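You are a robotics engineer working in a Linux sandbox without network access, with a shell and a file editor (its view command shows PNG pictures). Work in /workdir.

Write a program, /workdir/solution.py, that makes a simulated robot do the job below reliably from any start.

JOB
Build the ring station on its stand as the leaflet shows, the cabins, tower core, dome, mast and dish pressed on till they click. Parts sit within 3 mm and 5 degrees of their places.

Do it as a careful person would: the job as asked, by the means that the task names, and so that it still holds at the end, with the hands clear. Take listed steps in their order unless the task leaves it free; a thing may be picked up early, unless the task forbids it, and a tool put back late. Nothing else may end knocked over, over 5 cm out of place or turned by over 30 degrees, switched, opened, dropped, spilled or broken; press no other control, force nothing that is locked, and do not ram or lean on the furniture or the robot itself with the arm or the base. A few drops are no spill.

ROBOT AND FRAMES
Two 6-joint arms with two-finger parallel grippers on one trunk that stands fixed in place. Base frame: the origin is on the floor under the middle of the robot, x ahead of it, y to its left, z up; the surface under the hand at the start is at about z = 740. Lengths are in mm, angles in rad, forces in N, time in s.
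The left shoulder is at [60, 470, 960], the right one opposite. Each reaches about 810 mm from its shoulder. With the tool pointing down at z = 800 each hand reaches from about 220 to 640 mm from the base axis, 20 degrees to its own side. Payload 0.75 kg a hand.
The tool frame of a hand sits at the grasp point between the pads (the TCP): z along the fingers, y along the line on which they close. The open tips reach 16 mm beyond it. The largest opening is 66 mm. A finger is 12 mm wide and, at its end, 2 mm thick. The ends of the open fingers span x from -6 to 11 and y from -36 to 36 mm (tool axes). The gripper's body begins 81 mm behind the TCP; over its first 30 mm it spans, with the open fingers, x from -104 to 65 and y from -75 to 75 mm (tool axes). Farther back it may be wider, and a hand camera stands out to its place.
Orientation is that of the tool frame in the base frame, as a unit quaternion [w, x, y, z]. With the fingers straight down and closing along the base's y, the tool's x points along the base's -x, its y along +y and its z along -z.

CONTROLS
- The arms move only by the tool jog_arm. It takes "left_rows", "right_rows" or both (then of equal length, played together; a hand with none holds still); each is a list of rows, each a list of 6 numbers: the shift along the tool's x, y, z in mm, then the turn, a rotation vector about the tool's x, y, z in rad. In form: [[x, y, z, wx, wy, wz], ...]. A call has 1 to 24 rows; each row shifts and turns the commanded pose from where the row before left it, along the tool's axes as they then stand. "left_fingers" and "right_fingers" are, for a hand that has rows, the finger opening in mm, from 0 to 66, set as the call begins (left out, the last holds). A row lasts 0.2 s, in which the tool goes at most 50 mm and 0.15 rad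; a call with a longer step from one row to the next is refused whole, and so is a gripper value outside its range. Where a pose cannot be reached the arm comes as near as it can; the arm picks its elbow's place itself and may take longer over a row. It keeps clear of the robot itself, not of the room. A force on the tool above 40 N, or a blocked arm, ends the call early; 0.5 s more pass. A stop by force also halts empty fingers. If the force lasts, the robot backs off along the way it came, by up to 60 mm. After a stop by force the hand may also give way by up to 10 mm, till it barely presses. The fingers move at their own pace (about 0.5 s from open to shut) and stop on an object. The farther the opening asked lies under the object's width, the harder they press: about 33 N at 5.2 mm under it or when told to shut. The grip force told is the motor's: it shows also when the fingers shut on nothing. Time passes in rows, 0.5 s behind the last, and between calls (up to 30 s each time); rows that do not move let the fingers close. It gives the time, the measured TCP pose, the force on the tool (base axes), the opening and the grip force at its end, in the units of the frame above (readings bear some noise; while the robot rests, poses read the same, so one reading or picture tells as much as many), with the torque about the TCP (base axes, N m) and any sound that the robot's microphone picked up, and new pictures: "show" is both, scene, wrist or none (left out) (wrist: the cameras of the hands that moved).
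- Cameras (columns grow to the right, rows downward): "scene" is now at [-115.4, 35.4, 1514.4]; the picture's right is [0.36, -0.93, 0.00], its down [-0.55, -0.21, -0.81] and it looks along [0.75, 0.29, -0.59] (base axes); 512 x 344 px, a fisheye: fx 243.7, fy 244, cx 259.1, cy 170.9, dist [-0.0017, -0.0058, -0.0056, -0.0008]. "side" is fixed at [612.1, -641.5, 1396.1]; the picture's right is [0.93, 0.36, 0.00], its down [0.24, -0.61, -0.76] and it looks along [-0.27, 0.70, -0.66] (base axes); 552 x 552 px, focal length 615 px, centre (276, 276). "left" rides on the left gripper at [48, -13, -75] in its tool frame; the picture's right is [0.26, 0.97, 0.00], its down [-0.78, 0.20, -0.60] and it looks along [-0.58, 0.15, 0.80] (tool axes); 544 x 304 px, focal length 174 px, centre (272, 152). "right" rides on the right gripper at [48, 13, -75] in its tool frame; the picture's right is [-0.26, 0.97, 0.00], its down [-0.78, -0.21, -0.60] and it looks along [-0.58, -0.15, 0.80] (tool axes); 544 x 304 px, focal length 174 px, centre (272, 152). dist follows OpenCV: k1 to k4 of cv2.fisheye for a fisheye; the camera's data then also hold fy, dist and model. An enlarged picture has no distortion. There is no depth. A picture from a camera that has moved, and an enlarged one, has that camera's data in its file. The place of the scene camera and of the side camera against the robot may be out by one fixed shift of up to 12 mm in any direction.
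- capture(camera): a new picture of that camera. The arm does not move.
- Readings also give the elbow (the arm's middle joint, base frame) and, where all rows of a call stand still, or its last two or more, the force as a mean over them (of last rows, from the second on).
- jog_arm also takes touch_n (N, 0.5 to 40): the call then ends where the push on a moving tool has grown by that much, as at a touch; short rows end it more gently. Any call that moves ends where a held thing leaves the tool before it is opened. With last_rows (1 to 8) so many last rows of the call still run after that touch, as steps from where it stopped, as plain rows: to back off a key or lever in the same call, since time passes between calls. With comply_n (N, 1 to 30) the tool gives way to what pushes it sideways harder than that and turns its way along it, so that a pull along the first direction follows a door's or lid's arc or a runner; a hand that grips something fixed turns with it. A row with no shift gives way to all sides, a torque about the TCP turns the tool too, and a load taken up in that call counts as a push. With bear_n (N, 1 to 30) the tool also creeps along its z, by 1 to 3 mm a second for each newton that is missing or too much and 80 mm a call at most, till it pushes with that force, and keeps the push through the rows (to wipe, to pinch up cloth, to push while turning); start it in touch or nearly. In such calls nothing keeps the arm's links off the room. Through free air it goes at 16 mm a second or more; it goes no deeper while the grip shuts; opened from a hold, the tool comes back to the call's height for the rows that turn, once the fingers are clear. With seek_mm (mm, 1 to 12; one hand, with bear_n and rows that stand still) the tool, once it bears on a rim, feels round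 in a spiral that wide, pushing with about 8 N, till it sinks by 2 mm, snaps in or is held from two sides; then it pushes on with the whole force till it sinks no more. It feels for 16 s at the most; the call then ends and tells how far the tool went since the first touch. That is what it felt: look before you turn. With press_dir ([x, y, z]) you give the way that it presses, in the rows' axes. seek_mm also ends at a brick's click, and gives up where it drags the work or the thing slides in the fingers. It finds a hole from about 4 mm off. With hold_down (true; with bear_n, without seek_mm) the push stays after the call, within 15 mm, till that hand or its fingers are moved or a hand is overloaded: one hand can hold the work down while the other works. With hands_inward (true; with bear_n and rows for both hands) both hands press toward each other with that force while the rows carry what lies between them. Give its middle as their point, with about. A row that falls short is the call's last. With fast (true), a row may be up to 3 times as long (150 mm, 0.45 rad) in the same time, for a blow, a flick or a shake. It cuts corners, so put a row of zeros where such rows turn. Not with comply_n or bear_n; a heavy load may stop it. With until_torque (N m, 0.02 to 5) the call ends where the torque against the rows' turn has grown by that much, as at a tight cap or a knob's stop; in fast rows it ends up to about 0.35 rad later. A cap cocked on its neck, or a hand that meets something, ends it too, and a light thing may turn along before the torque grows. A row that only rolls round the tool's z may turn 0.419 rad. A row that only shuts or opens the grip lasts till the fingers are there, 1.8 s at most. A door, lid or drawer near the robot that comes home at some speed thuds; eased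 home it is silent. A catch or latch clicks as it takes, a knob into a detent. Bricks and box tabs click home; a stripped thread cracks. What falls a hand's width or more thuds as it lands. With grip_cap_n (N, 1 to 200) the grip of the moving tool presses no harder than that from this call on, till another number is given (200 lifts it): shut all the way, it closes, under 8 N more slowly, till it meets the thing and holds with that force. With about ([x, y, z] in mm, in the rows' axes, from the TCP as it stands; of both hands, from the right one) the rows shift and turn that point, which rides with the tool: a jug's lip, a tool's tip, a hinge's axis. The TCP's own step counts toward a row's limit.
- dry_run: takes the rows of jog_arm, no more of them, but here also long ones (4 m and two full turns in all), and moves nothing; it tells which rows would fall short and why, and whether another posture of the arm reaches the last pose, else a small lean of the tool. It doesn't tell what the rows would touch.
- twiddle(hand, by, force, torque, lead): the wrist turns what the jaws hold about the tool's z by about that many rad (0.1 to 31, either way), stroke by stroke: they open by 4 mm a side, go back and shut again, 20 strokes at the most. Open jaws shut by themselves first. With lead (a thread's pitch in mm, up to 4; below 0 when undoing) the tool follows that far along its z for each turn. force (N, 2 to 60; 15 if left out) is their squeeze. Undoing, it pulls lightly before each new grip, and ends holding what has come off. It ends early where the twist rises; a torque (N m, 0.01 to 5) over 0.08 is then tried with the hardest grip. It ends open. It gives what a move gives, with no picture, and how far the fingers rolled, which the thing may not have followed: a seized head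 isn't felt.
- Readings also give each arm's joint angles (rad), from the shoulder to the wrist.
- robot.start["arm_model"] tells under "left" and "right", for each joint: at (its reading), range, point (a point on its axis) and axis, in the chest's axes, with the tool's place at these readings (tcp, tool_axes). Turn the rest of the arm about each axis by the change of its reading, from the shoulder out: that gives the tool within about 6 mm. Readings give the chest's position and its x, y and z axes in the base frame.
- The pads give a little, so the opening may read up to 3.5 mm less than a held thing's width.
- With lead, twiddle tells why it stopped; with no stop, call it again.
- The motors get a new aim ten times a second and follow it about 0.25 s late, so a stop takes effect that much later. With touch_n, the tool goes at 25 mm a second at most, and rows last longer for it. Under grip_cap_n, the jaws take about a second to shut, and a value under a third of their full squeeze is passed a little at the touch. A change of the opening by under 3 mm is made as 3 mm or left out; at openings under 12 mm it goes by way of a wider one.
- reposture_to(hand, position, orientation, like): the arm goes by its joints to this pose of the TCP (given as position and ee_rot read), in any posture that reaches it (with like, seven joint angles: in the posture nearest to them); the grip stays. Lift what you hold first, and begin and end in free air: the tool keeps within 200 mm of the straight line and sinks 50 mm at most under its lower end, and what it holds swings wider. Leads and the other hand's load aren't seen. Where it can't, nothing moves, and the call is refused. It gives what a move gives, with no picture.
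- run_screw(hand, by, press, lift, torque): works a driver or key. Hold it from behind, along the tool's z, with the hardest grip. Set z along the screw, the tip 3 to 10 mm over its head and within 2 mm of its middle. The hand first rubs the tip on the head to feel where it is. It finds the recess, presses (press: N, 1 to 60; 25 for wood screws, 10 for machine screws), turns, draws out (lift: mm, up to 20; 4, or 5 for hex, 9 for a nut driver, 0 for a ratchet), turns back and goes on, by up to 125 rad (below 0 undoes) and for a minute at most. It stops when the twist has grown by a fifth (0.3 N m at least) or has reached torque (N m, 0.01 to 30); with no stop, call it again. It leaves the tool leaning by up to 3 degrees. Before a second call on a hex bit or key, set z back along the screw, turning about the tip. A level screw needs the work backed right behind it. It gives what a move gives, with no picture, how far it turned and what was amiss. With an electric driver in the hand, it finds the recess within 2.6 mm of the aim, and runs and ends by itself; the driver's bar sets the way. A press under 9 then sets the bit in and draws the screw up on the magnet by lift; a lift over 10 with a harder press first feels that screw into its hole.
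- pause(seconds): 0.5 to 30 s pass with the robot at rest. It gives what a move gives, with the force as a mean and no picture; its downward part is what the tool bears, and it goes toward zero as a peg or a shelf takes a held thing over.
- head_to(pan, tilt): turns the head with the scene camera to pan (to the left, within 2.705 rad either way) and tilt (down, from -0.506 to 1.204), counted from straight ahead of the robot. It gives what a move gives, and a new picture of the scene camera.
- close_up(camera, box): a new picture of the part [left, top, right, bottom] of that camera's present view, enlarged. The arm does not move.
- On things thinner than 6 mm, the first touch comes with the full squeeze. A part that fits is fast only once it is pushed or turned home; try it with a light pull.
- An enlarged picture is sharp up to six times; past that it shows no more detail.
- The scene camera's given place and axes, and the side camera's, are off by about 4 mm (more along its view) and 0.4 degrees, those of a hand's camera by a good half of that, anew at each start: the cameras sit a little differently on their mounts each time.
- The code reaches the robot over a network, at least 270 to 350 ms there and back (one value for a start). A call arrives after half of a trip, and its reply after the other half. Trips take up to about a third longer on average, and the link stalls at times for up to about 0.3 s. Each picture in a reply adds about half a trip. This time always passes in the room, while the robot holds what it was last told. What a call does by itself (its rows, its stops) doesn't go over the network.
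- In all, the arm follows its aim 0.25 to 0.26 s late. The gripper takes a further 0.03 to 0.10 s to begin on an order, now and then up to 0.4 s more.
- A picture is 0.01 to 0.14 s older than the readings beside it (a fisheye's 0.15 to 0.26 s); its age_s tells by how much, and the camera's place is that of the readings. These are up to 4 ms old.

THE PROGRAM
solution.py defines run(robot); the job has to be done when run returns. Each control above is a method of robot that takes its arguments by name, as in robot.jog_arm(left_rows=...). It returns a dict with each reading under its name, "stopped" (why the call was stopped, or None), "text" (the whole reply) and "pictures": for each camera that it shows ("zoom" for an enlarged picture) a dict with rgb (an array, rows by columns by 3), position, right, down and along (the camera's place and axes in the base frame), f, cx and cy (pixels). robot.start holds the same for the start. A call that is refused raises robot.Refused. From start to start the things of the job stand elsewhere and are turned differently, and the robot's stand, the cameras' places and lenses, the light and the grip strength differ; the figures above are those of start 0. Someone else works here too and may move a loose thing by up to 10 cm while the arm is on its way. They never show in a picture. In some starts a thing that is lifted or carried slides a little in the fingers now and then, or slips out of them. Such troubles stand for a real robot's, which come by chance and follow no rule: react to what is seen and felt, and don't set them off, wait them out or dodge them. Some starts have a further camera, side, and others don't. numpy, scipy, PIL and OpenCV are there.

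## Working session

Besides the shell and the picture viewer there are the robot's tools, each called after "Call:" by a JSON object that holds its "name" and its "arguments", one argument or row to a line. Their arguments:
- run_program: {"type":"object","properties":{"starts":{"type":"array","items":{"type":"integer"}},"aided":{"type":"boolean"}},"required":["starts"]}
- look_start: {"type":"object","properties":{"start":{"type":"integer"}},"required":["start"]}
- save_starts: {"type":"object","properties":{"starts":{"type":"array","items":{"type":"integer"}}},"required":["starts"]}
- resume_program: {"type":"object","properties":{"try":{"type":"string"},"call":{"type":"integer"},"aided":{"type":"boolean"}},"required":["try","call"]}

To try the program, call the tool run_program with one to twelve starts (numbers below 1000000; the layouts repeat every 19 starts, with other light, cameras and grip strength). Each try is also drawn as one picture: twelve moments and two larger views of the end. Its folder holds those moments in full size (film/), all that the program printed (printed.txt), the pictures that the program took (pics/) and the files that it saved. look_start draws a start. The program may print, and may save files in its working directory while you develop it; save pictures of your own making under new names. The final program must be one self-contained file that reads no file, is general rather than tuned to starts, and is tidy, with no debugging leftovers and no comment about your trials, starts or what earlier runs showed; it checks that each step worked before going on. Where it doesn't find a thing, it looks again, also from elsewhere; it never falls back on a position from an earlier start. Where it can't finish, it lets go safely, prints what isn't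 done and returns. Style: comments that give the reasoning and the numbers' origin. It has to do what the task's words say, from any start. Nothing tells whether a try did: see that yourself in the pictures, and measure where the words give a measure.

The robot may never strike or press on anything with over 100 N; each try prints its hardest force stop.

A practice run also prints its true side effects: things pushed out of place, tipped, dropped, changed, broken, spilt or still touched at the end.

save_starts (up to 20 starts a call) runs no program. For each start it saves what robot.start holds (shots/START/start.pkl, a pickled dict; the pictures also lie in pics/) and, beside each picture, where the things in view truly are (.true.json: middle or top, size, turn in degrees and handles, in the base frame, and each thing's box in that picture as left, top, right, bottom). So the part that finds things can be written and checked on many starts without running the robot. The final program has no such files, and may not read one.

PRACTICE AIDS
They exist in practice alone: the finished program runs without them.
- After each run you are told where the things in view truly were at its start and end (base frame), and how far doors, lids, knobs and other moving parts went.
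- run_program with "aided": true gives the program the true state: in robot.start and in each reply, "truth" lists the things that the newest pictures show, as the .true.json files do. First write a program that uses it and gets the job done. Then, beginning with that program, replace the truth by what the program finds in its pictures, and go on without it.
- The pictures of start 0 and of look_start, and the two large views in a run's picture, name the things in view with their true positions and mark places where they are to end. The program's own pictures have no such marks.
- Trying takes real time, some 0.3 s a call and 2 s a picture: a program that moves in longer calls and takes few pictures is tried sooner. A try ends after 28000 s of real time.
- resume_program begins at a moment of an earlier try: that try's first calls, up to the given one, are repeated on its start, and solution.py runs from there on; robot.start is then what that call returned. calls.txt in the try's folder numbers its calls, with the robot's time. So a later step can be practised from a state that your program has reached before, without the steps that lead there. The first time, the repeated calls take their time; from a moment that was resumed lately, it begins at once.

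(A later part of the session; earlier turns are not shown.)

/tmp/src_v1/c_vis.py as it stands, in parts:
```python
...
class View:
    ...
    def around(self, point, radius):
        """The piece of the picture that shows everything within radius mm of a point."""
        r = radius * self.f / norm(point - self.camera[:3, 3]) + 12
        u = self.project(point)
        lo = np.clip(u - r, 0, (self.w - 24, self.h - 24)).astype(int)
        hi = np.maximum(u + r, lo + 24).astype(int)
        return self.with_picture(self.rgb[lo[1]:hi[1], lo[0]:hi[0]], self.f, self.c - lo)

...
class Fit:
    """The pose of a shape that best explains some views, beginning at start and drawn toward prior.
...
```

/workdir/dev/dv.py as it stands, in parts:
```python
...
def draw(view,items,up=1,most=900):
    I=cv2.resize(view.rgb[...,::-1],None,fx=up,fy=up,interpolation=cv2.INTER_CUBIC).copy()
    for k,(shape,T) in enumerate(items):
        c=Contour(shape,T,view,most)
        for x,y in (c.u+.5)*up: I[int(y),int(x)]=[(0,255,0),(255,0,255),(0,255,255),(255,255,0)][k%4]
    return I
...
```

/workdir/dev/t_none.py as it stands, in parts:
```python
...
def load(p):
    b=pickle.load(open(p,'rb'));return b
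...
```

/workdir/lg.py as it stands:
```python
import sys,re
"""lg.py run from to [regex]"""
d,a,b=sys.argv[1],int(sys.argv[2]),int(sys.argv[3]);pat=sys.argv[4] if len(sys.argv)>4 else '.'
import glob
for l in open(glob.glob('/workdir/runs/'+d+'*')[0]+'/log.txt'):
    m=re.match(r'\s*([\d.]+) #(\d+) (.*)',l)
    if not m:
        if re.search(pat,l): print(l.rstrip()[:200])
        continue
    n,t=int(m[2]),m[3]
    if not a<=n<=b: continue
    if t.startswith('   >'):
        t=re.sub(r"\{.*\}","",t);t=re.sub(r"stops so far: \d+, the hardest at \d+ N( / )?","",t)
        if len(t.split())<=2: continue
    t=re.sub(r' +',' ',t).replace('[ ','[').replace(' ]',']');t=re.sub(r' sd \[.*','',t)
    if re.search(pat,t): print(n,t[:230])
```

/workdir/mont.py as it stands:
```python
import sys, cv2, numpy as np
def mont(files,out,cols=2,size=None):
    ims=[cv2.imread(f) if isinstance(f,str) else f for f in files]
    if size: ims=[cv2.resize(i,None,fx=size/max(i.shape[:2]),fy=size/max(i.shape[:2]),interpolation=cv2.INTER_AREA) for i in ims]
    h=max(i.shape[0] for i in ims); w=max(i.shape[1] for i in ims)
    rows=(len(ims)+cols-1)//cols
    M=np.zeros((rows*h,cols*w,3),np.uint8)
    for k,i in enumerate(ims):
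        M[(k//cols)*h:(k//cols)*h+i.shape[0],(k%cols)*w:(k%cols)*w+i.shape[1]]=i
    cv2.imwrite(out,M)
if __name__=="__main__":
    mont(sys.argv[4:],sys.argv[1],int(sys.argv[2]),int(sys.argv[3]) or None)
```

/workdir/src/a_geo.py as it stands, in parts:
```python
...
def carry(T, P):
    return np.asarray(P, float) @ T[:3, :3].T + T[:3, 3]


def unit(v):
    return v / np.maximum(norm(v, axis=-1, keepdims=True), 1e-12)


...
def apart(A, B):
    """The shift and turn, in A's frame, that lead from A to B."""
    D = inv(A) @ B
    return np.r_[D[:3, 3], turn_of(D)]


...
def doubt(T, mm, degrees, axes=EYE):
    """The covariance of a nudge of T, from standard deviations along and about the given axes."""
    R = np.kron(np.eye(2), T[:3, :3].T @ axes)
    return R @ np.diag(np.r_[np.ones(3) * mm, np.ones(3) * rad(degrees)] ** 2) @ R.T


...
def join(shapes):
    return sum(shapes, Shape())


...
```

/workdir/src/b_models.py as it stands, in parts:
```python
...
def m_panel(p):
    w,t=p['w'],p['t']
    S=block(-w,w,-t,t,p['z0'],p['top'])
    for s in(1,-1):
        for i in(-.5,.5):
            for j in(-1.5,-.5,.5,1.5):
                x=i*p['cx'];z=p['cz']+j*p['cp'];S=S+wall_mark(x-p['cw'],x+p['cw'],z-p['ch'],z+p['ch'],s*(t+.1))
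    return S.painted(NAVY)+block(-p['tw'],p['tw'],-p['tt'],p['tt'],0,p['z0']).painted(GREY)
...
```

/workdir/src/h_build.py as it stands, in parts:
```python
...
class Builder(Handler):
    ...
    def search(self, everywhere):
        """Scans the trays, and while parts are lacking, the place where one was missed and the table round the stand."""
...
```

View /tmp/m.png

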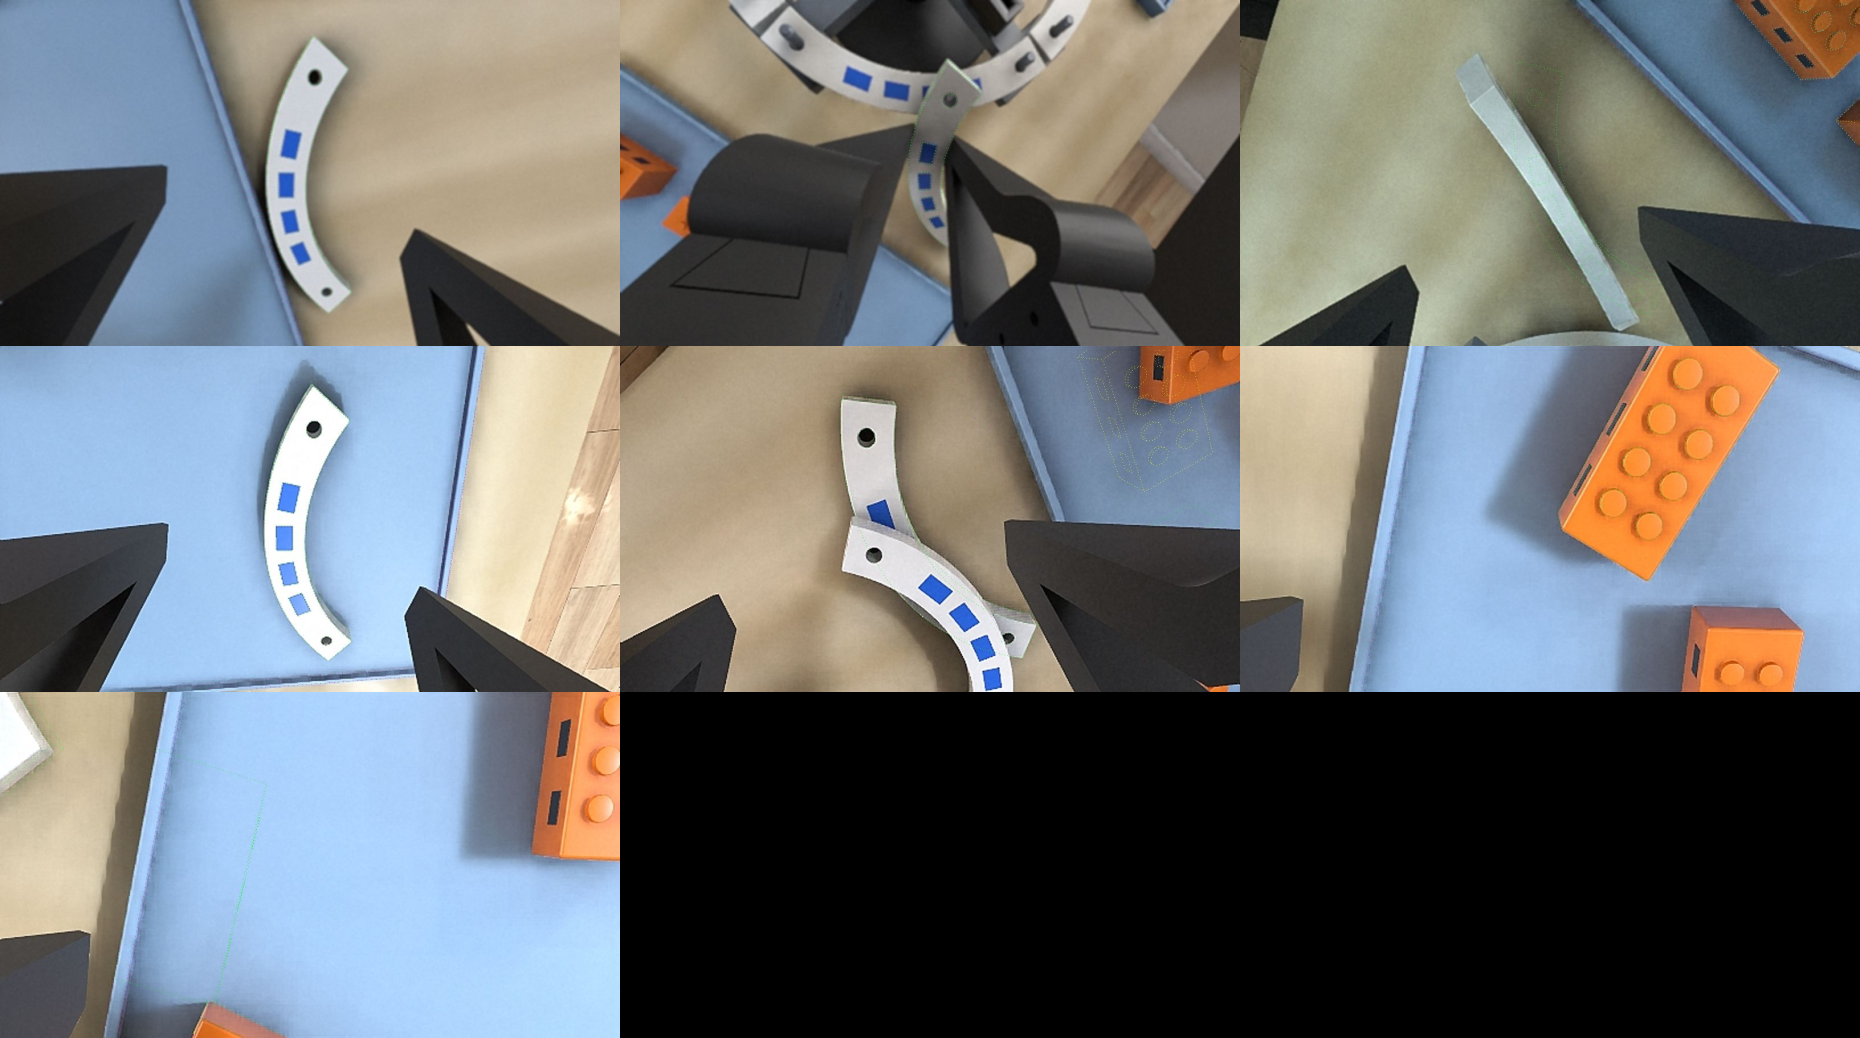

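```bash
cd /workdir; grep -l "left the tool" runs/*/log.txt; for f in $(grep -l "left the tool" runs/*/log.txt); do echo $f; grep -B7 -m2 "left the tool" $f | grep -v reposture_to | grep "pick\|left the tool\|held" | cut -c1-60,200-330 | tail -4; done; ls runs | tr '\n' ' '
```

```text
runs/022_start5/log.txt
runs/022_start5/log.txt
 419.5 #255 pick right segment cost 7.3 lean 35 width 17 [37
 437.8 #268    > jog_arm {} heard: thud / stopped in row 7 (
 437.8 #268 TROUBLE stopped in row 7 (right hand): the held 
002_start0 003_start0 004_start0 005_start1 005_start4 005_start8 006_start0 006_start3 006_start8 007_start0 007_start1 007_start2 007_start3 007_start4 007_start5 007_start6 007_start7 007_start8 007_start9 008_start1 009_start1 010_start2 011_start2 012_start2 013_start0 014_start3 014_start4 015_start0 016_start0 017_start0 017_start3 017_start6 017_start8 018_start8 019_start8 020_start8 021_start8 022_start2 022_start4 022_start5 022_start6 022_start8 022_start9 023_start5 024_start1 024_start3 024_start4 024_start6 024_start7 024_start8 025_start1 025_start4 025_start5 025_start6 025_start7 025_start9 
```

```bash
cd /workdir; cat src/c_vis.py; cat dev/t_plan.py
```

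```text
from b_models import *

# ---------------------------------------------------------------------------------------------
# Fitting a known solid to pictures by its edges
# ---------------------------------------------------------------------------------------------


class View:
    """An undistorted picture, its lens, and where its camera stood."""

    def __init__(self, data):
        self.rgb = data['rgb']
        self.h, self.w = self.rgb.shape[:2]
        self.f, self.c = float(data['f']), np.array([data['cx'], data['cy']], float) - .5
        R = Rotation.from_matrix(np.c_[data['right'], data['down'], data['along']]).as_matrix()
        self.camera = pose(R, data['position'])
        self.cover = np.zeros((0, 3, 3))       # triangles (camera frame) that may hide what is fitted
        self.kept = {}

    def variant(self, camera=None, cover=()):
        """The same picture, with its camera given in another frame or with more things in the way."""
        v = object.__new__(View)
        v.__dict__.update(self.__dict__)
        v.camera = self.camera if camera is None else camera
        v.cover = np.concatenate([self.cover] + [carry(inv(v.camera) @ T, shape.tris) for shape, T in cover])
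        return v

    def with_picture(self, rgb, f, c):
        v = self.variant()
        v.rgb, (v.h, v.w), v.f, v.c, v.kept = rgb, rgb.shape[:2], f, c, {}
        return v

    def shrunk(self, k):
        return self.with_picture(cv2.resize(self.rgb, None, fx=k, fy=k, interpolation=cv2.INTER_AREA), self.f * k, (self.c + .5) * k - .5)

    def around(self, point, radius):
        """The piece of the picture that shows everything within radius mm of a point."""
        r = radius * self.f / norm(point - self.camera[:3, 3]) + 12
        u = self.project(point)
        lo = np.clip(u - r, 0, (self.w - 24, self.h - 24)).astype(int)
        hi = np.maximum(u + r, lo + 24).astype(int)
        return self.with_picture(self.rgb[lo[1]:hi[1], lo[0]:hi[0]], self.f, self.c - lo)

    def pixel(self, C):
        return C[..., :2] / np.maximum(C[..., 2:], 1.) * self.f + self.c

    def project(self, P):
        return self.pixel(carry(inv(self.camera), P))

    def on_level(self, uv, z):
        """The points at height z that these pixels show."""
        uv = np.asarray(uv, float)
        ray = np.concatenate([(uv - self.c) / self.f, np.ones_like(uv[..., :1])], -1) @ self.camera[:3, :3].T
        return self.camera[:3, 3] + ray * (z - self.camera[2, 3]) / ray[..., 2:]

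    def mask(self, tris):
        """The pixels that these triangles (camera frame) cover."""
        mask = np.zeros((self.h, self.w), np.uint8)
        for corners in self.pixel(tris[tris[:, :, 2].min(1) > 1]):
            cv2.fillConvexPoly(mask, np.round(corners * 8).astype(np.int32), 1, shift=3)
        return mask

    def silhouette(self, shape, T):
        return self.mask(carry(inv(self.camera) @ T, shape.tris))

    def shows(self, points):
        """The share of these points that is in the picture and not covered."""
        C = carry(inv(self.camera), points)
        u = self.pixel(C)
        inside = (u > 0).all(1) & (u < (self.w, self.h)).all(1) & (C[:, 2] > 5)
        inside[inside] = self.rgb[u[inside, 1].astype(int), u[inside, 0].astype(int)].any(1)       # a mosaic's gaps are black
        return (~hidden(C[inside], self.cover)).sum() / len(C)

    def once(self, key, make):
        if key not in self.kept:
            self.kept[key] = make()

    def slopes(self, blur):
        def make():
            I = cv2.GaussianBlur(self.rgb.astype(np.float32), (0, 0), blur)
            level = cv2.blur(I, (int(20 * blur),) * 2) + 40      # contrast counts alike in light and shade
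            return [cv2.Sobel(I, cv2.CV_32F, a, 1 - a, scale=1 / 8) / level for a in (1, 0)]
        return self.once(('slopes', blur), make)

    def chroma(self):
        def make():
            L = np.log(cv2.GaussianBlur(self.rgb.astype(np.float32), (0, 0), 1) + 8)
            return L[..., 0] - L[..., 2], L[..., 1] - (L[..., 0] + L[..., 2]) / 2
        return self.once('chroma', make)

    def likeness(self, paint):
        """For each pixel, from 0 to 1, how well it has that colour."""
        def make():
            (a, b), (a0, b0, da, db) = self.chroma(), TINTS[paint]
            return 1 / (1 + (((a - a0) / da) ** 2 + ((b - b0) / db) ** 2) ** 2)
        return self.once(('likeness', paint), make)

    def edge_map(self, paint, way):
        """At a quarter of the size: how much there is an edge with that colour behind it.

        way counts the edge's outward normal in sixteenths of a turn; from 16 on, either side will do."""
        def plain():
            gx, gy = self.slopes(1.5)
            g = norm(gx * c + gy * s, axis=2) - 1.5 * norm(gy * c - gx * s, axis=2)
            return np.maximum(g, 0) / (np.maximum(g, 0) + .02)

        def make():
            g = self.once(('plain', way % 8), plain)
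            if paint:
                like = self.likeness(paint)
                g = g * (.25 + .75 * np.max([np.roll(like, (round(d * s), round(d * c)), (0, 1))
                                             for d in ((3,) if way < 16 else (3, -3))], 0))
            g = cv2.dilate(g.astype(np.float32), np.ones((6, 6)))
            return cv2.resize(g, (self.w // 4, self.h // 4), interpolation=cv2.INTER_AREA)
        c, s = np.float32([np.cos(way * PI / 8), np.sin(way * PI / 8)])
        return self.once(('map', paint, way), make)


def hidden(P, tris):
    """Which of the points (camera frame) lie behind one of the triangles."""
    out = np.zeros(len(P), bool)
    N = np.cross(tris[:, 1] - tris[:, 0], tris[:, 2] - tris[:, 0])
    D = (N * tris[:, 0]).sum(1)
    keep = (D < -1e-9) & (tris[:, :, 2].min(1) > 1)
    tris, N, D = tris[keep], N[keep], D[keep]
    uv = (P[:, :2] / P[:, 2:]).astype(np.float32)
    tv = (tris[:, :, :2] / tris[:, :, 2:]).astype(np.float32)
    lo, hi = tv.min(1), tv.max(1)
    i, j = np.nonzero((uv[:, :1] >= lo[:, 0]) & (uv[:, :1] <= hi[:, 0]) &
                      (uv[:, 1:] >= lo[:, 1]) & (uv[:, 1:] <= hi[:, 1]))
    a = tv[j] - uv[i, None]
    b = np.roll(a, -1, 1)
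    inside = (a[..., 0] * b[..., 1] - a[..., 1] * b[..., 0] <= 0).all(1)
    i, j = i[inside], j[inside]
    out[i[((N[j] * P[i]).sum(1) - D[j]) / norm(N[j], axis=1) < -.1]] = True
    return out


class Contour:
    """Points along the edges that a view should show of a shape at T."""

    def __init__(self, shape, T, view, most=500):
        self.view, self.T = view, inv(view.camera) @ T
        R = self.T[:3, :3]
        E = carry(self.T, shape.ends)
        front = (shape.normals @ R.T * E.mean(1)[:, None]).sum(2) < 0
        outline = front[:, 0] != front[:, 1]
        uv = view.pixel(E)
        use = np.nonzero((outline | shape.sharp & front.any(1)) & (E[:, :, 2].min(1) > 5) &
                         (uv.max(1) > 0).all(1) & (uv.min(1) < (view.w, view.h)).all(1))[0]
        run = np.r_[0, np.cumsum(np.minimum(norm(uv[use, 1] - uv[use, 0], axis=1), 2000))]
        s = np.arange(1, run[-1], max(2.5, run[-1] / most))
        k = np.searchsorted(run, s, 'right') - 1
        e, t = use[k], (s - run[k]) / (run[k + 1] - run[k])
        D = shape.ends[e, 1] - shape.ends[e, 0]
        P = shape.ends[e, 0] + t[:, None] * D
        C = carry(self.T, P)
        u = view.pixel(C)
        ok = (u > 3).all(1) & (u < (view.w - 4, view.h - 4)).all(1)
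        ok[ok] = ~hidden(C[ok], np.r_[carry(self.T, shape.tris), view.cover])
        self.share = ok.mean() if len(ok) else 0.
        e, D, self.P, self.C, self.u = e[ok], D[ok], P[ok], C[ok], u[ok]
        self.edge, self.part = e, t[ok]
        self.outline, self.paint = outline[e], shape.paint[e]
        d = unit(view.pixel(self.C + .01 * unit(D) @ R.T) - self.u)
        n = np.c_[-d[:, 1], d[:, 0]]
        outward = view.pixel(self.C + .01 * shape.normals[e].sum(1) @ R.T) - self.u
        self.n = n * np.where((outward * n).sum(1, keepdims=True) < 0, -1, 1)

    def pull(self):
        """How the points move along their normals (pixels) with a nudge of the shape."""
        z = self.C[:, 2:]
        g = np.c_[self.n, -(self.n * self.C[:, :2]).sum(1, keepdims=True) / z] * self.view.f / z @ self.T[:3, :3]
        return np.c_[g, np.cross(self.P, g)]

    def steps(self, reach, blur):
        """The colour steps that lie on the normals: the offsets searched, and each step's place and strength."""
        step = blur / 2
        t = np.arange(-np.ceil(reach / step) - 1, np.ceil(reach / step) + 2) * step
        line = self.u[:, None] + t[:, None] * self.n[:, None]
        along = np.c_[self.n[:, 1], -self.n[:, 0]][:, None]
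        X, Y = (sum(sample(g, line + s * blur * along) for s in (-1.5, 0, 1.5)) / 3 for g in self.view.slopes(blur))
        nx, ny = self.n.T[:, :, None, None]
        g, skew = norm(X * nx + Y * ny, axis=2), norm(X * ny - Y * nx, axis=2)
        a, b, c = g[:, :-2], g[:, 1:-1], g[:, 2:]
        peak = (b > a) & (b >= c)
        place = t[1:-1] + step * .5 * (a - c) / np.minimum(a - 2 * b + c, -1e-9) * peak
        strength = np.maximum(b - 2 * skew[:, 1:-1], 0) * blur * peak
        strength = strength / (strength + .02) * (strength > .005)
        # Glare can take a part's colour away, so the wrong colour inside only weakens an outline.
        for paint in set(self.paint) - {0}:
            i = (self.paint == paint) & self.outline
            if i.any():
                inside = line[i, 1:-1] - (1 + 1.5 * blur) * self.n[i, None]
                strength[i] *= .4 + .6 * sample(self.view.likeness(paint), inside)
        return t[1:-1], place, strength


def sample(image, uv):
    return cv2.remap(image, uv.astype(np.float32), None, cv2.INTER_LINEAR)


def sweep(shape, T, view, reach):
    """Slides the shape's picture by up to reach pixels; gives the best match's score and pose."""
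    c = Contour(shape, T, view, 300)
    if len(c.u) < 10:
        return 0., T
    r = int(reach / 4) + 1
    ways = np.round(np.arctan2(c.n[:, 1], c.n[:, 0]) / (PI / 8)).astype(int) % 16
    ways = np.where(c.outline, ways, 16 + ways % 8)
    maps = {key: np.pad(view.edge_map(*key), r + 1) for key in set(zip(c.paint, ways))}
    S = np.zeros((2 * r + 1, 2 * r + 1), np.float32)
    for (x, y), paint, way in zip((c.u // 4).astype(int) + 1, c.paint, ways):
        S += maps[paint, way][y:y + 2 * r + 1, x:x + 2 * r + 1]
    y, x = np.unravel_index(S.argmax(), S.shape)
    middle = c.C.mean(0)
    move = np.array([x - r, y - r, 0]) * 4 / view.f * middle[2]
    return S.max() / (len(c.u) + 10), shift(*view.camera[:3, :3] @ move) @ T


class Fit:
    """The pose of a shape that best explains some views, beginning at start and drawn toward prior.

    T is the pose and cov its covariance; match is the share of the expected edges that were found,
    and rim that share for the outline alone."""

    # Search length (pixels), blur, number of starts, and the widths within which edges count.
    ROUNDS = [(20, 2., 24, (7, 5, 3.5, 2.5)), (12, 1.4, 24, (3.5, 2.5, 1.7)), (7, 1., 16, (2, 1.4, 1)), (4, 1., 1, (1, .8))]

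    def __init__(self, shape, views, prior, cov, start=None, first=0):
        self.T, self.cov = prior if start is None else start, cov
        self.match = self.rim = self.count = self.score = 0
        dice = np.random.default_rng(0)
        for reach, blur, starts, widths in self.ROUNDS[first:]:
            seen = [c for c in (Contour(shape, self.T, v) for v in views) if len(c.u) >= 8]
            if not seen:
                self.match = self.rim = 0
                return
            J = np.concatenate([c.pull() for c in seen])
            found = [c.steps(reach, blur) for c in seen]
            t, place, strength = found[0][0], *(np.concatenate([f[k] for f in found]) for k in (1, 2))
            # Neighbouring points err alike, so a view counts as 40 points, each good to
            # 0.3 pixel in the picture and 0.12 mm in the model.
            worth = np.concatenate([np.full(len(c.u), min(1, 40 / len(c.u))) for c in seen])
            noise = .3 ** 2 + np.concatenate([.12 * c.view.f / c.C[:, 2] for c in seen]) ** 2
            JJ = (J[:, :, None] * J[:, None]).reshape(-1, 36)
            W, home, rows = inv(cov), apart(self.T, prior), np.arange(len(J))
            X = dice.multivariate_normal(np.zeros(6), inv(W + JJ.mean(0).reshape(6, 6) * 40 / reach ** 2), starts)
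            X[0] = 0
            for w in widths:
                bell = np.exp(-.5 * (np.subtract.outer(t, t) / w) ** 2)
                L = strength ** 2 @ bell
                target = (strength ** 2 * place) @ bell / (L + 1e-12)
                for _ in range(5):
                    k = np.clip(np.round((X @ J.T - t[0]) / (t[1] - t[0])).astype(int), 0, len(t) - 1)
                    like = L[rows, k]
                    weight = like / (like + .05) * worth / (noise + w * w / 9)
                    H = (weight @ JJ).reshape(-1, 6, 6) + W
                    X = np.linalg.solve(H, ((weight * target[rows, k]) @ J + W @ home)[..., None])[..., 0]
            score = 4 * np.log1p(like / .05) @ worth - .5 * np.einsum('ki,ij,kj->k', X - home, W, X - home)
            best = score.argmax()
            self.T, self.cov, self.score = nudge(self.T, X[best]), inv(H[best]), score[best]
            near = np.abs(place - (J @ X[best])[:, None]) < .7 + np.sqrt(noise)[:, None]
            hit, outline = np.minimum((strength * near).max(1) * 2.5, 1), np.concatenate([c.outline for c in seen])
            self.match, self.rim, self.count = hit.mean(), hit[outline].sum() / (outline.sum() + 1), len(J)


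def locate(shape, view, T, cov, mm, turns=(0,)):
    """The best fit within about mm of T, trying it turned about the vertical by each of turns."""
    middle = carry(T, shape.ends.mean((0, 1)))
    reach = min(mm * view.f / norm(middle - view.camera[:3, 3]), 300)
    tries = [sweep(shape, shift(*middle) @ about_z(a) @ shift(*-middle) @ T, view, reach) for a in turns]
    fits = []
    for _, found in sorted(tries, key=lambda t: -t[0])[:3]:
        # The sweep keeps the distance; sliding along the line of sight restores the height instead.
        there = carry(found @ inv(T), middle)
        found = shift(*np.clip(view.on_level(view.project(there), middle[2]) - there, -mm, mm)) @ found
        fits.append(Fit(shape, [view], found, cov))
    return max(fits, key=lambda f: f.score)


def mosaic(views, f):
    """One large view, of focal length f, from enlarged pictures that one camera took without moving."""
    corners = np.array([(np.array(p) - v.c) / v.f * f for v in views for p in ((0, 0), (v.w - 1, v.h - 1))])
    c = -corners.min(0)
    size = tuple((corners.max(0) + c).astype(int))
    total, weight = 0, 1e-6
    for v in views:
        k = f / v.f
        A = np.c_[np.eye(2) * k, c - k * v.c]
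        # Each picture has its own exposure; a wide blend keeps the seams from looking like edges.
        rim = np.minimum.outer(*(np.minimum(np.arange(n), np.arange(n)[::-1]) for n in (v.h, v.w))).astype(np.float32)
        w = cv2.warpAffine(rim, A, size)[..., None] ** 2
        rgb = cv2.GaussianBlur(v.rgb, (0, 0), .4 / k) if k < .7 else v.rgb
        total, weight = total + w * cv2.warpAffine(rgb, A, size, flags=cv2.INTER_CUBIC), weight + w
    return views[0].with_picture((total / weight).astype(np.uint8), f, c)
from dv import *
from f_plan import *
import showtruth; os.chdir('/workdir')
class FR: start=pickle.load(open('/workdir/shots/0/start.pkl','rb'))
def scene(st,move=(0,0)):
    L=pickle.load(open(f'/workdir/dev/lay{st}.pkl','rb'));sc=Scene(None);T=[Thing(KINDS[n],t) for n,t in L]
    sc.stand,sc.leaflet,sc.trays,sc.loose=T[0],T[1],T[2:4],T[4:];sc.stand.T=shift(*move,0)@sc.stand.T
    for t in sc.loose: t.T=sc.resting(t.kind,t.T)
    while sc.missing(KINDS['cabin']):
        t=[t for t in sc.loose if t.kind.name=='cabin'][0];sc.loose.append(Thing(t.kind,shift(0,200,0)@t.T))
    return sc
def lean(T): return np.degrees(np.arccos(min(1,-T[2,2])))*(1 if T[2,0]<0 else -1)
def play(sc,arms):
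    P=Planner(sc,arms);out=[]
    for n in range(40):
        kind=sc.due()
        if kind is None: break
        things=[t for t in sc.loose if t.kind is kind];t0=time.time()
        p=P.plan(things) if things else None
        if p is None:
            out.append(kind.name+' NONE');pickle.dump(sc,open('/tmp/none.pkl','wb'))
            for t in things[:1]: sc.forget(t)
            sc.put_on(Thing(kind,None),sc.open_places(kind)[0]);continue
        t=p.thing;dt=time.time()-t0
        out.append('%s%s%s %.1f %d/%d%s%s'%(p.arm.name[0].upper(),t.kind.name[:3],'^'*(t.place is not None)+'~'*bool(differ(p.grasp.skew,pose(),1e9,1)),p.cost,lean(p.tool),lean(p.target@p.grasp.G),'' if p.place is not None else '>(%d,%d)'%tuple(p.target[:2,3]),' %ds'%dt if dt>8 else ''))
        moved=t.place is not None;sc.forget(t)
        if p.place is None: t.T=p.target;t.relays+=1;sc.loose.append(t)
        else: t.relays+=moved;sc.put_on(t,p.place)
    return out
if __name__=='__main__':
  arms=[Arm(FR,'left'),Arm(FR,'right')]
  for st in map(int,sys.argv[1:]):
    sc=scene(st);t0=time.time();out=play(sc,arms)
    print(st,sc.stand.T[:2,3].round(),'%.0fs'%(time.time()-t0),' | '.join(out),flush=True)
```

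```bash
cd /workdir; cat > dev/presses.py <<'E'
import re,glob,sys,collections
R=collections.defaultdict(list)
for pat in sys.argv[1:]:
  for f in sorted(glob.glob(f'/workdir/runs/{pat}*/log.txt')):
    kind=None;seq=[]
    for l in open(f):
        m=re.search(r'#(\d+) pick \w+ (\w+)',l)
        if m: kind=m[2];seq=[]
        m=re.search(r'(pressed|pushed) (\d+) \[(.*?)\]',l)
        if m: v=[float(x) for x in m[3].split()];seq.append('%s%s:%.1f'%(m[1][1],m[2],-v[2]))
        if 'heard: snap' in l: seq.append('*')
        m=re.search(r'#(\d+) placed',l)
        if m and seq: R[kind].append(f.split('/')[-2][2:].replace('_start','s')+'#'+m[1]+' '+' '.join(seq));seq=[]
for k,v in R.items():
    if k=='segment': v=[x for x in v if len(x)>42]
    print(k);print('   '+'\n   '.join(v))
E
python3 dev/presses.py 024 025 | cut -c1-130 | awk '/^[a-z]/{k=$1} k!="segment" && k!="cabin"{print} k=="cabin"{if(n++<22)print}'
```

```text
cabin
   5s1#333 u3:7.8 u6:2.4 r8:0.9 * r12:-1.2
   5s1#455 u3:9.6 u6:9.6 u3:10.0 u6:9.2 u3:9.6 u6:9.2 u3:9.2 u6:9.0 u3:9.4 u6:8.6 u3:5.8 r8:1.8 * r12:1.0
   5s1#504 u5:1.4 r8:1.0 * r12:0.2
   5s1#544 u3:2.9 r8:1.1 * r12:0.2
   5s4#304 r8:2.3 * r12:1.4
   5s4#347 u3:3.8 r8:2.7 * r12:1.9
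   5s4#411 u3:9.9 u6:9.9 u3:5.3 u5:5.5 u10:4.6 r8:4.6 r12:4.7 r16:4.5 r20:2.1 r24:-0.2 r28:-2.1 *
   5s4#451 r8:2.0 * r12:0.4
   5s5#339 u3:4.7 r8:0.7 * r12:-0.5
   5s5#378 u3:5.1 r8:0.9 * r12:-0.2
   5s5#420 r8:2.1 r12:1.9 * r16:0.9
   5s5#491 u3:4.7 r8:1.6 r12:1.2 * r16:0.3
   5s7#364 r8:1.5 * r12:-0.2
   5s7#406 u3:7.4 u6:2.9 r8:2.2 r12:0.1 r16:-2.0 * r20:-4.1
   5s7#468 u3:4.4 r8:2.0 * r12:1.1
   5s7#539 u3:4.5 r8:1.9 r12:1.5 * r16:1.0
core
   5s1#585 r8:0.8 * r12:-0.3
   5s4#518 u3:8.2 r8:1.3 * r12:0.3
   5s5#533 r8:0.8 r12:0.5 * r16:-0.6
   5s7#586 u5:9.3 u10:9.2 r8:9.2 r12:9.2 r16:9.2 r20:9.1 r24:7.2 r28:5.7
   5s7#603 r8:-9.8
   5s7#619 r8:-9.7
deck
   5s1#628 u3:12.0 u5:0.3 r4:0.3
   5s4#556 u3:12.0 r4:0.5
   5s5#576 u3:13.7 u5:0.3 r4:0.2
dome
   5s1#667 u3:3.9 r8:1.3 * r12:0.2
   5s4#595 u3:5.0 r8:1.5 * r12:0.4
   5s5#619 u3:3.9 r8:1.0 r12:0.7 * r16:-0.4
mast
   5s1#703 r8:1.7 * r12:0.3
   5s4#637 r8:1.6 * r12:0.6
   5s5#679 r8:-0.4 * r12:-1.4
dish
   5s1#743 r8:0.6 r12:0.5 * r16:-0.3
   5s4#674 u3:2.2 r8:1.1 r12:1.0 * r16:0.3
   5s5#718 u3:1.6 r8:1.2 r12:1.0 * r16:-0.1
panel
   5s1#789 r4:-5.5
   5s1#828 u3:4.3 r4:-0.2
   5s1#859 r5:0.6 r10:0.5
   5s4#711 r4:-2.2
   5s4#725 r5:0.4 r10:0.3
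   5s4#740 r5:-4.6
   5s4#784 r4:1.6
   5s4#800 r5:-2.9 r10:-12.8
   5s5#762 r4:-4.3
   5s5#806 u5:-3.4 r4:-5.0
   5s5#824 r5:0.3 r10:0.1
```

```bash
cd /workdir; python3 lg.py 025_start1 745 870 '^(pick|held|second|inspect|placed|pressed|relaxed|lowered 0.5|pushed)' | cut -c1-150;  python3 lg.py 025_start5 720 830 '^(pick|held|second|inspect|placed|pressed|relaxed|lowered 0.5|pushed)' | cut -c1-150; python3 - <<'E'
import json,glob
f=sorted(glob.glob('/workdir/shots/1/pics/*.true.json'))[0]
for t in json.load(open(f))['things']:
    if 'panel' in t['name'] or 'stand' in t['name']: print(t)
E
cat dev/dv.py
```

```text
747 inspect panel match 0.74 n 425 [2.97 0.42 -1.63] tilt 0.9
747 pick right panel cost 0.6 lean 21 width 4 skew [0. 0. 0.] [549.2 -287.18 806.77] 
751 second match 0.74 n 379 [0.74 0.42 -0.54]
762 held match 0.73 n 171 [-3.45 -0.93 7.23 -0.05 -0.31 -0.49]
765 held match 0.74 n 176 [-0.62 -0.13 1.87 -0.37 0.03 0.42]
772 held match 0.78 n 193 [-2.58 -0.3 3.54 -0.76 -0.94 0.04]
776 held match 0.82 n 180 [-1.1 -0.07 2.27 0.68 -0.18 -1.24]
784 lowered 0.5 [-0.49 0.66 -1.27 0.55 0.01 0.14] [1.6 -0.2 3.2]
785 pressed 4 [3.7 2.08 5.55 0.56 -0.52 -0.] [-0.5 -0.3 3.4]
786 relaxed [1.62 0.27 6.51 0.21 -0.04 -0.3] [1. 2.8 3.7]
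789 placed panel match 0.79 n 319 [-0.05 -0.14 -6.91 -0.44 0.04 0.4]
794 inspect panel match 0.88 n 431 [0.51 0.02 -1.41] tilt 0.3
794 pick right panel cost 5.6 lean 49 width 32 skew [0. 0. 0.] [551.57 -194.63 812.95] 
798 second match 0.76 n 431 [0.39 -0.03 -0.56]
808 held match 0.84 n 452 [0.88 0.07 -1.04 -0.13 0.1 0.12]
815 held match 0.82 n 452 [0.05 0.02 -0.06 -0.01 0.01 -0.04]
822 pushed 3 [0.57 0.12 -4.29 -0.06 -0.16 -0.08] [-3.6 -11.5 1.5]
823 lowered 0.5 [-0.22 0.12 -0.98 -0.08 -0.2 0.12] [-5.1 -13.3 1.7]
824 pressed 4 [-0.52 -0.2 0.2 -0.17 -0.11 0.15] [0.7 0.5 6.]
825 relaxed [-0.46 -0.14 0.16 -0.03 0.03 0.03] [1. 3.2 3.2]
828 placed panel match 0.70 n 426 [0.3 -1.33 -1.33 -2.88 -0.58 0.11]
839 placed segment match 0.85 n 471 [-0.12 0.12 0.44 -0.3 -0.89 0.06]
839 placed segment match 0.86 n 489 [-0.05 -0.11 0.25 0.16 -0.94 -0.18]
839 placed segment match 0.82 n 243 [-0.46 -0.13 0.47 0.07 0.37 -0.06]
839 placed segment match 0.81 n 288 [0.22 0.16 0.29 0.07 -1.64 0.19]
839 placed cabin clicked match 0.66 n 594 [-0.27 0.13 -0.12 0.47 1.15 0.23]
839 placed cabin clicked match 0.61 n 361 [-0.25 -0.69 0.1 -2.21 -0.09 -0.57]
839 placed cabin clicked match 0.68 n 488 [0.33 -0.19 -0.04 -1.27 -0.36 -0.52]
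839 placed cabin clicked match 0.57 n 375 [-0.46 -0.47 0.39 -2.1 1.83 -0.93]
839 placed core clicked match 0.55 n 113 [0.12 -0.75 -2.29 -0.69 -1. -1.31]
839 placed deck match 0.84 n 199 [-0.23 -0.01 0.36 0.01 0.22 0.31]
839 placed dome clicked match 0.94 n 103 [0.13 -0.28 0.31 -1.9 -0.68 -1.35]
839 placed mast clicked match 0.53 n 58 [1. 1.32 -4.1 2.61 -1.73 -0.76]
839 placed dish clicked match 0.67 n 356 [0. -0.22 -0.05 0.24 0.75 -0.22]
839 placed panel match 0.67 n 628 [-0.92 -1.36 0.09 -0.94 0.85 -0.61]
839 placed panel match 0.70 n 424 [0.1 0.8 2.5 -3.06 -0.16 -4.16]
854 pressed 5 [0.6 -0.89 -0.57 0.02 0.05 0.12] [-5.7 6.8 8.6]
855 pressed 10 [0.53 -0.72 -0.49 -0.01 0.03 0.11] [0.9 -1.5 14.9]
856 relaxed [-0.13 -0.51 -0.52 0.01 0.17 0.15] [-0.7 1.1 5.]
859 placed panel match 0.82 n 430 [-0. 0.94 -2.24 -1.78 0.08 -0.47]
722 inspect panel match 0.82 n 121 [-2.04 -0.32 -1.5] tilt 1.8
722 pick right panel cost 0.7 lean 14 width 4 skew [0. 0. 0.] [537.84 -449.46 806.67] 
725 second match 0.75 n 429 [1.65 -0.32 -0.82]
738 held match 0.79 n 208 [-1.76 -0.83 7.07 -0.31 0.34 -0.86]
741 held match 0.81 n 219 [-0.96 -0.31 3.54 -0.99 0.09 1.43]
748 held match 0.84 n 213 [-0.13 0.06 -0.13 0.9 -0.16 -1.93]
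757 lowered 0.5 [-1.44 -0.43 -0.79 -0.26 -0.3 -0.09] [-0.8 -0.7 2.9]
758 pressed 4 [1.64 1.34 4.3 0.25 -0.67 -0.15] [1.1 0.5 4.3]
759 relaxed [1.64 1.06 7.61 0.2 -0.47 0.05] [2.8 1.8 2.6]
762 placed panel match 0.89 n 279 [-0. 1.06 -0.32 4.28 -0.03 0.5]
766 inspect panel match 0.74 n 425 [-1.01 1.16 -0.63] tilt 0.8
766 pick right panel cost 2.3 lean 14 width 4 skew [0. 0. 0.] [541.72 -346.73 812.55] 
770 second match 0.71 n 218 [-5.43 0.3 0.72]
782 held match 0.70 n 90 [-2.21 -1.32 6.03 -1.06 0.31 2.61]
785 held match 0.78 n 89 [-0.26 0.02 2.21 -0.28 0.81 -0.32]
792 held match 0.75 n 89 [-1.37 -0.34 3.64 -0.25 -0.03 0.48]
800 lowered 0.5 [-0.23 -0.12 -2.03 0.3 -0.32 0.21] [2.8 2.8 2.8]
801 pushed 5 [-0.19 -0.19 3.37 0.15 -0.12 0.35] [13.8 9.5 8.9]
802 pressed 4 [-0.78 -1.04 4.96 -0.18 0.08 0.76] [7.6 5.8 6.4]
803 relaxed [0.45 -0.82 5.94 -0.13 -0.13 0.75] [-10.1 -5.9 0.7]
806 placed panel match 0.89 n 205 [-0.77 0.62 4.38 3.6 4.29 -0.04]
819 pressed 5 [-0.64 0.37 -0.28 -0.3 0.1 0.1] [4.6 3.5 11.8]
820 pressed 10 [-0. 0.18 -0.15 -0.12 0.12 0.08] [-4.1 -2.4 13.5]
821 relaxed [0.03 -0.12 -0.56 -0.07 0.15 -0.06] [-0.7 -0.8 5.1]
824 placed panel match 0.72 n 421 [0.33 0.63 -2.86 -0.85 -0.35 0.31]
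{'name': 'station stand', 'centre': [433.0, -14.0, 773.0], 'size': [182.0, 182.0, 67.0], 'yaw': -100.0, 'tilt': 0, 'foot_top_z': [740.0, 807.0], 'box': [134, 48, 250, 155]}
{'name': 'solar panel', 'centre': [546.0, -195.0, 785.0], 'size': [32.0, 3.0, 76.0], 'yaw': -90.0, 'tilt': 2, 'foot_top_z': [747.0, 823.0]}
{'name': 'solar panel', 'centre': [546.0, -285.0, 785.0], 'size': [32.0, 3.0, 76.0], 'yaw': -90.0, 'tilt': 2, 'foot_top_z': [747.0, 823.0]}
import sys,pickle,time,os
os.environ.setdefault('OMP_NUM_THREADS','1');os.environ.setdefault('OPENBLAS_NUM_THREADS','1')
sys.path[:0]=['/workdir/src','/workdir']
from c_vis import *
import mont
np.set_printoptions(precision=2,suppress=True,linewidth=200)
NAME={'station stand':'stand','ring segment':'segment','cabin':'cabin','tower core':'core','deck ring':'deck','dome':'dome','mast':'mast','radar dish':'dish','solar panel':'panel'}
def draw(view,items,up=1,most=900):
    I=cv2.resize(view.rgb[...,::-1],None,fx=up,fy=up,interpolation=cv2.INTER_CUBIC).copy()
    for k,(shape,T) in enumerate(items):
        c=Contour(shape,T,view,most)
        for x,y in (c.u+.5)*up: I[int(y),int(x)]=[(0,255,0),(255,0,255),(0,255,255),(255,255,0)][k%4]
    return I
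def nominal(h):
    sg=1 if h=='right' else -1
    R=np.array([[-.257*sg,-.776,-.576],[.966,-.206*sg,-.153*sg],[0,-.596,.803]]);return pose(Rotation.from_matrix(R).as_matrix(),[47.65,12.7*sg,-74.8])
def truth_poses(t):
    k=NAME[t['name']];y=rad(t['yaw']);c=shift(*t['centre'])
    if k=='stand': return [shift(*t['centre'][:2],740)@about_z(y)]
    if k=='segment': return [c@about_z(y+np.pi/2)@shift(8,0,-5)]
    if k=='cabin': return [c@about_z(y+np.pi/2)@shift(0,0,-9)]
    h=t['size'][2]
    if t['tilt']>30: return [c@about_z(y+j*np.pi/12)@about_y(rad(t['tilt']))@shift(0,0,-h/2) for j in (range(24) if k=='mast' else (0,6,12,18))]
    return [c@about_z(y)@shift(0,0,-h/2)]
def compare(things,TT,off=(0,0,0)):
    out=[]
    for t in TT:
        k=NAME[t['name']];c=np.array(t['centre'])
        C=[x for x in things if x.kind.name==k]
        if k=='stand': continue
        if not C: out.append(k+' MISSING');continue
        x=min(C,key=lambda x:norm(x.centre-c));d=x.centre+off-c;tilt=np.degrees(np.arccos(x.T[2,2]))
        out.append('%s %.2f d%.0f z%.0f t%.0f%s'%(k[:3],getattr(x,'merit',0),norm(d[:2]),d[2],tilt-t['tilt'],' BAD' if norm(d)>7 or abs(tilt-t['tilt'])>15 else ''))
    return '|'.join(out)
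```

```bash
cd /workdir; cat > dev/t_panel.py <<'E'
from dv import *
import glob,b_models as B
from e_scene import *
os.chdir('/workdir')
fs=[]
for d,lo in(('025_start1',745),('025_start4',676),('025_start5',720)):
    fs+=[f for f in sorted(glob.glob(f'runs/{d}/dbg/*.pkl')) if int(f.split('/')[-1][:4])>=lo and f.split('_')[-1][:-4] in('inspect','second','placed','held')]
for f in fs:
    v,items=pickle.load(open(f,'rb'));T=items[0][1];out=[]
    for t in(2,1.75,1.6,1.5):
        S=B.m_panel(dict(B.PAR['panel'],t=t));U=T
        for _ in range(2):
            fit=Fit(S,[v],U,doubt(U,(3,3,3),2));U=fit.T
        out.append('%.2f %3d %s'%(fit.match,fit.score,np.round(apart(T,fit.T)[:3],1)))
    C=inv(T)@v.camera
    print(f[9:11],f[-16:-4].ljust(13),'face %2d'%np.degrees(np.arcsin(abs(unit(C[:3,3]-(0,0,50))[1]))),' | '.join(o.ljust(28) for o in out))
E
python3 dev/t_panel.py
```

```text
st 0747_inspect  face  3 0.85 346 [ 2.2 -0.3 -8.1]    | 0.85 371 [ 1.3  0.4 -1. ]    | 0.80 364 [ 1.  -4.5 -0.6]    | 1.00 435 [ 1.  -0.1 -1.8]   
st /0751_second  face  4 0.81 336 [  1.3  -0.3 -10.2] | 0.86 364 [0.6 0.5 1. ]       | 0.87 355 [-0.1  0.8  2.5]    | 0.76 330 [-0.3  1.1  2.4]   
st /0789_placed  face  6 0.80 323 [-0.4  4.9 -8.4]    | 0.83 330 [-1.2  2.8 -3.6]    | 0.68 271 [-0.4 -9.5 -0.3]    | 0.66 276 [-1.8 -9.7  2.3]   
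st 0794_inspect  face 29 0.88 394 [ 0.  -0.1 -0.2]    | 0.94 415 [-0.   0.5  0.4]    | 0.95 406 [-0.1  0.9  0.7]    | 0.90 401 [-0.1  1.   0.8]   
st /0798_second  face 13 0.75 331 [ 0.  -0.1 -0.7]    | 0.82 365 [-0.1  0.5  0.6]    | 0.84 380 [-0.1  0.8  1.2]    | 0.85 384 [-0.1  0.9  1.5]   
st /0828_placed  face  8 0.73 319 [ 1.3 -1.8 -3.4]    | 0.85 351 [ 2.1 -4.   3.5]    | 0.79 326 [ 0.8 -3.7  4. ]    | 0.86 357 [-0.1  0.7  0.5]   
st /0859_placed  face 10 0.70 301 [-0.6  6.3 -4.9]    | 0.84 358 [-1.1  4.7  4. ]    | 0.93 379 [-2.2 15.4  3. ]    | 0.98 404 [-0.8 14.8  5.4]   
st 0678_inspect  face  2 0.82 311 [-1.1 -0.5 -0.7]    | 0.91 385 [0.5 2.3 1.3]       | 0.92 382 [0.1 2.2 1.4]       | 0.99 435 [-0.2  2.2  1. ]   
st /0681_second  face  5 0.92 368 [-0.7  9.  -9.9]    | 0.84 363 [ -0.9   1.9 -14.5] | 0.49 197 [-0.9 -0.1 -8.1]    | 0.53 205 [-0.5 -0.7 -0.9]   
st bg/0690_held  face  4 0.75 293 [-0.1  0.1  0.1]    | 0.79 314 [-0.  -0.3 -0. ]    | 0.85 326 [ 0.1 -0.3  0.3]    | 0.85 329 [ 0.1 -0.4  0.3]   
st /0711_placed  face  0 0.79 339 [0.5 0.1 8.2]       | 0.70 296 [ 2.2 -0.2 15.9]    | 0.64 233 [ 1.  -2.8  9.7]    | 0.61 241 [  1.8   0.8 -21.3]
st /0725_placed  face  1 0.65 270 [ 4.4 -0.2 -5.3]    | 0.68 280 [ 4.6  0.  -6.5]    | 0.71 286 [ 4.7  0.1 -4.8]    | 0.62 252 [ 4.7  6.2 -0.6]   
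st /0740_placed  face  0 0.74 307 [ 7.2 -3.6  1.5]    | 0.79 315 [ 6.5 -4.3 -6.6]    | 0.57 225 [2.8 2.  1.2]       | 0.52 237 [ 2.  -0.9 -4.8]   
st 0744_inspect  face  2 0.70 281 [  2.7  -0.1 -15.9] | 0.89 375 [-0.6  2.6  0.7]    | 0.97 396 [-0.   2.1  0.8]    | 0.98 425 [-0.   3.   1.3]   
st /0747_second  face  3 0.80 338 [-2.4  3.3 -0.4]    | 0.85 360 [-1.5 -0.1  0. ]    | 0.79 338 [0.1 0.1 0.9]       | 0.80 349 [0.3 4.6 0.9]      
st /0784_placed  face  2 0.77 320 [-1.7  0.6 -8.5]    | 0.89 360 [-1.3  2.  -3.6]    | 0.91 366 [-1.2  1.8 -1.5]    | 0.91 370 [-1.2  1.7 -0.5]   
st /0800_placed  face  2 0.48 223 [ 1.9 -5.4  3.7]    | 0.69 301 [ 4.4 -5.  -0.2]    | 0.48 175 [ 7.  -6.1 -0.2]    | 0.68 318 [-5.6 -1.7  4.5]   
st 0722_inspect  face  1 0.85 334 [ -0.7  -3.  -13.3] | 0.84 342 [-0.4 -0.   0.6]    | 0.99 364 [ 0.4 -0.  -0.4]    | 0.97 386 [ 0.1 -0.2  0.3]   
st /0725_second  face  5 0.85 362 [  3.6  -3.3 -10.2] | 0.80 340 [ 1.1  0.2 -4.4]    | 0.89 352 [0.  0.7 2. ]       | 0.89 360 [0.2 0.9 2.2]      
st /0762_placed  face  0 0.93 385 [ 1.8 -4.2  0.4]    | 0.82 201 [-0.4 -6.6 -5.9]    | 0.81 203 [-0.6 -3.8  1.7]    | 0.73 306 [ 6.5 -3.7  3. ]   
st 0766_inspect  face  3 0.74 259 [-0.1  0.  -0.7]    | 0.65 256 [ 1.   0.1 -6.8]    | 0.78 289 [-0.3 -0.  -2.6]    | 0.80 310 [-0.1 -0.4 -1.1]   
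st /0770_second  face  0 0.82 349 [-10.8   2.7 -14.1] | 0.85 361 [-10.6  -0.8  -1.4] | 0.85 345 [-10.1  -1.2  -1.9] | 0.87 362 [-0.1 -0.4  0.7]   
st /0806_placed  face  0 0.87 331 [ 1.9 -4.1  1.7]    | 0.85 340 [ 1.7 -3.9 -5.7]    | 0.84 342 [ 1.8 -3.8 -0.1]    | 0.78 304 [ 1.7 -6.8  2.9]   
st /0824_placed  face  7 0.71 296 [  0.1   0.7 -12.7] | 0.74 299 [-0.1 -0.4  1.7]    | 0.92 351 [ 0.6 -0.6  2.6]    | 0.95 358 [-0.1 11.2  5. ]   
```

```bash
cd /workdir; cat > dev/t_panel2.py <<'E'
from dv import *
import glob,b_models as B
from e_scene import *
os.chdir('/workdir');o=[]
for f in('025_start1/dbg/0794_inspect','025_start1/dbg/0798_second','025_start1/dbg/0828_placed'):
    v,items=pickle.load(open(f'runs/{f}.pkl','rb'));T=items[0][1]
    S=B.m_panel(dict(B.PAR['panel'],t=1.5))
    fit=Fit(S,[v],T,doubt(T,(3,3,3),2));w=v.around(carry(fit.T,(0,0,38)),42)
    I=draw(w,[(S,fit.T)],4,1500);o.append(cv2.resize(I,(int(I.shape[1]*800/I.shape[0]),800),interpolation=cv2.INTER_AREA))
cv2.imwrite('/tmp/m.png',np.hstack(o)[:,:2000])
E
python3 dev/t_panel2.py
```

```text
(no output)
```

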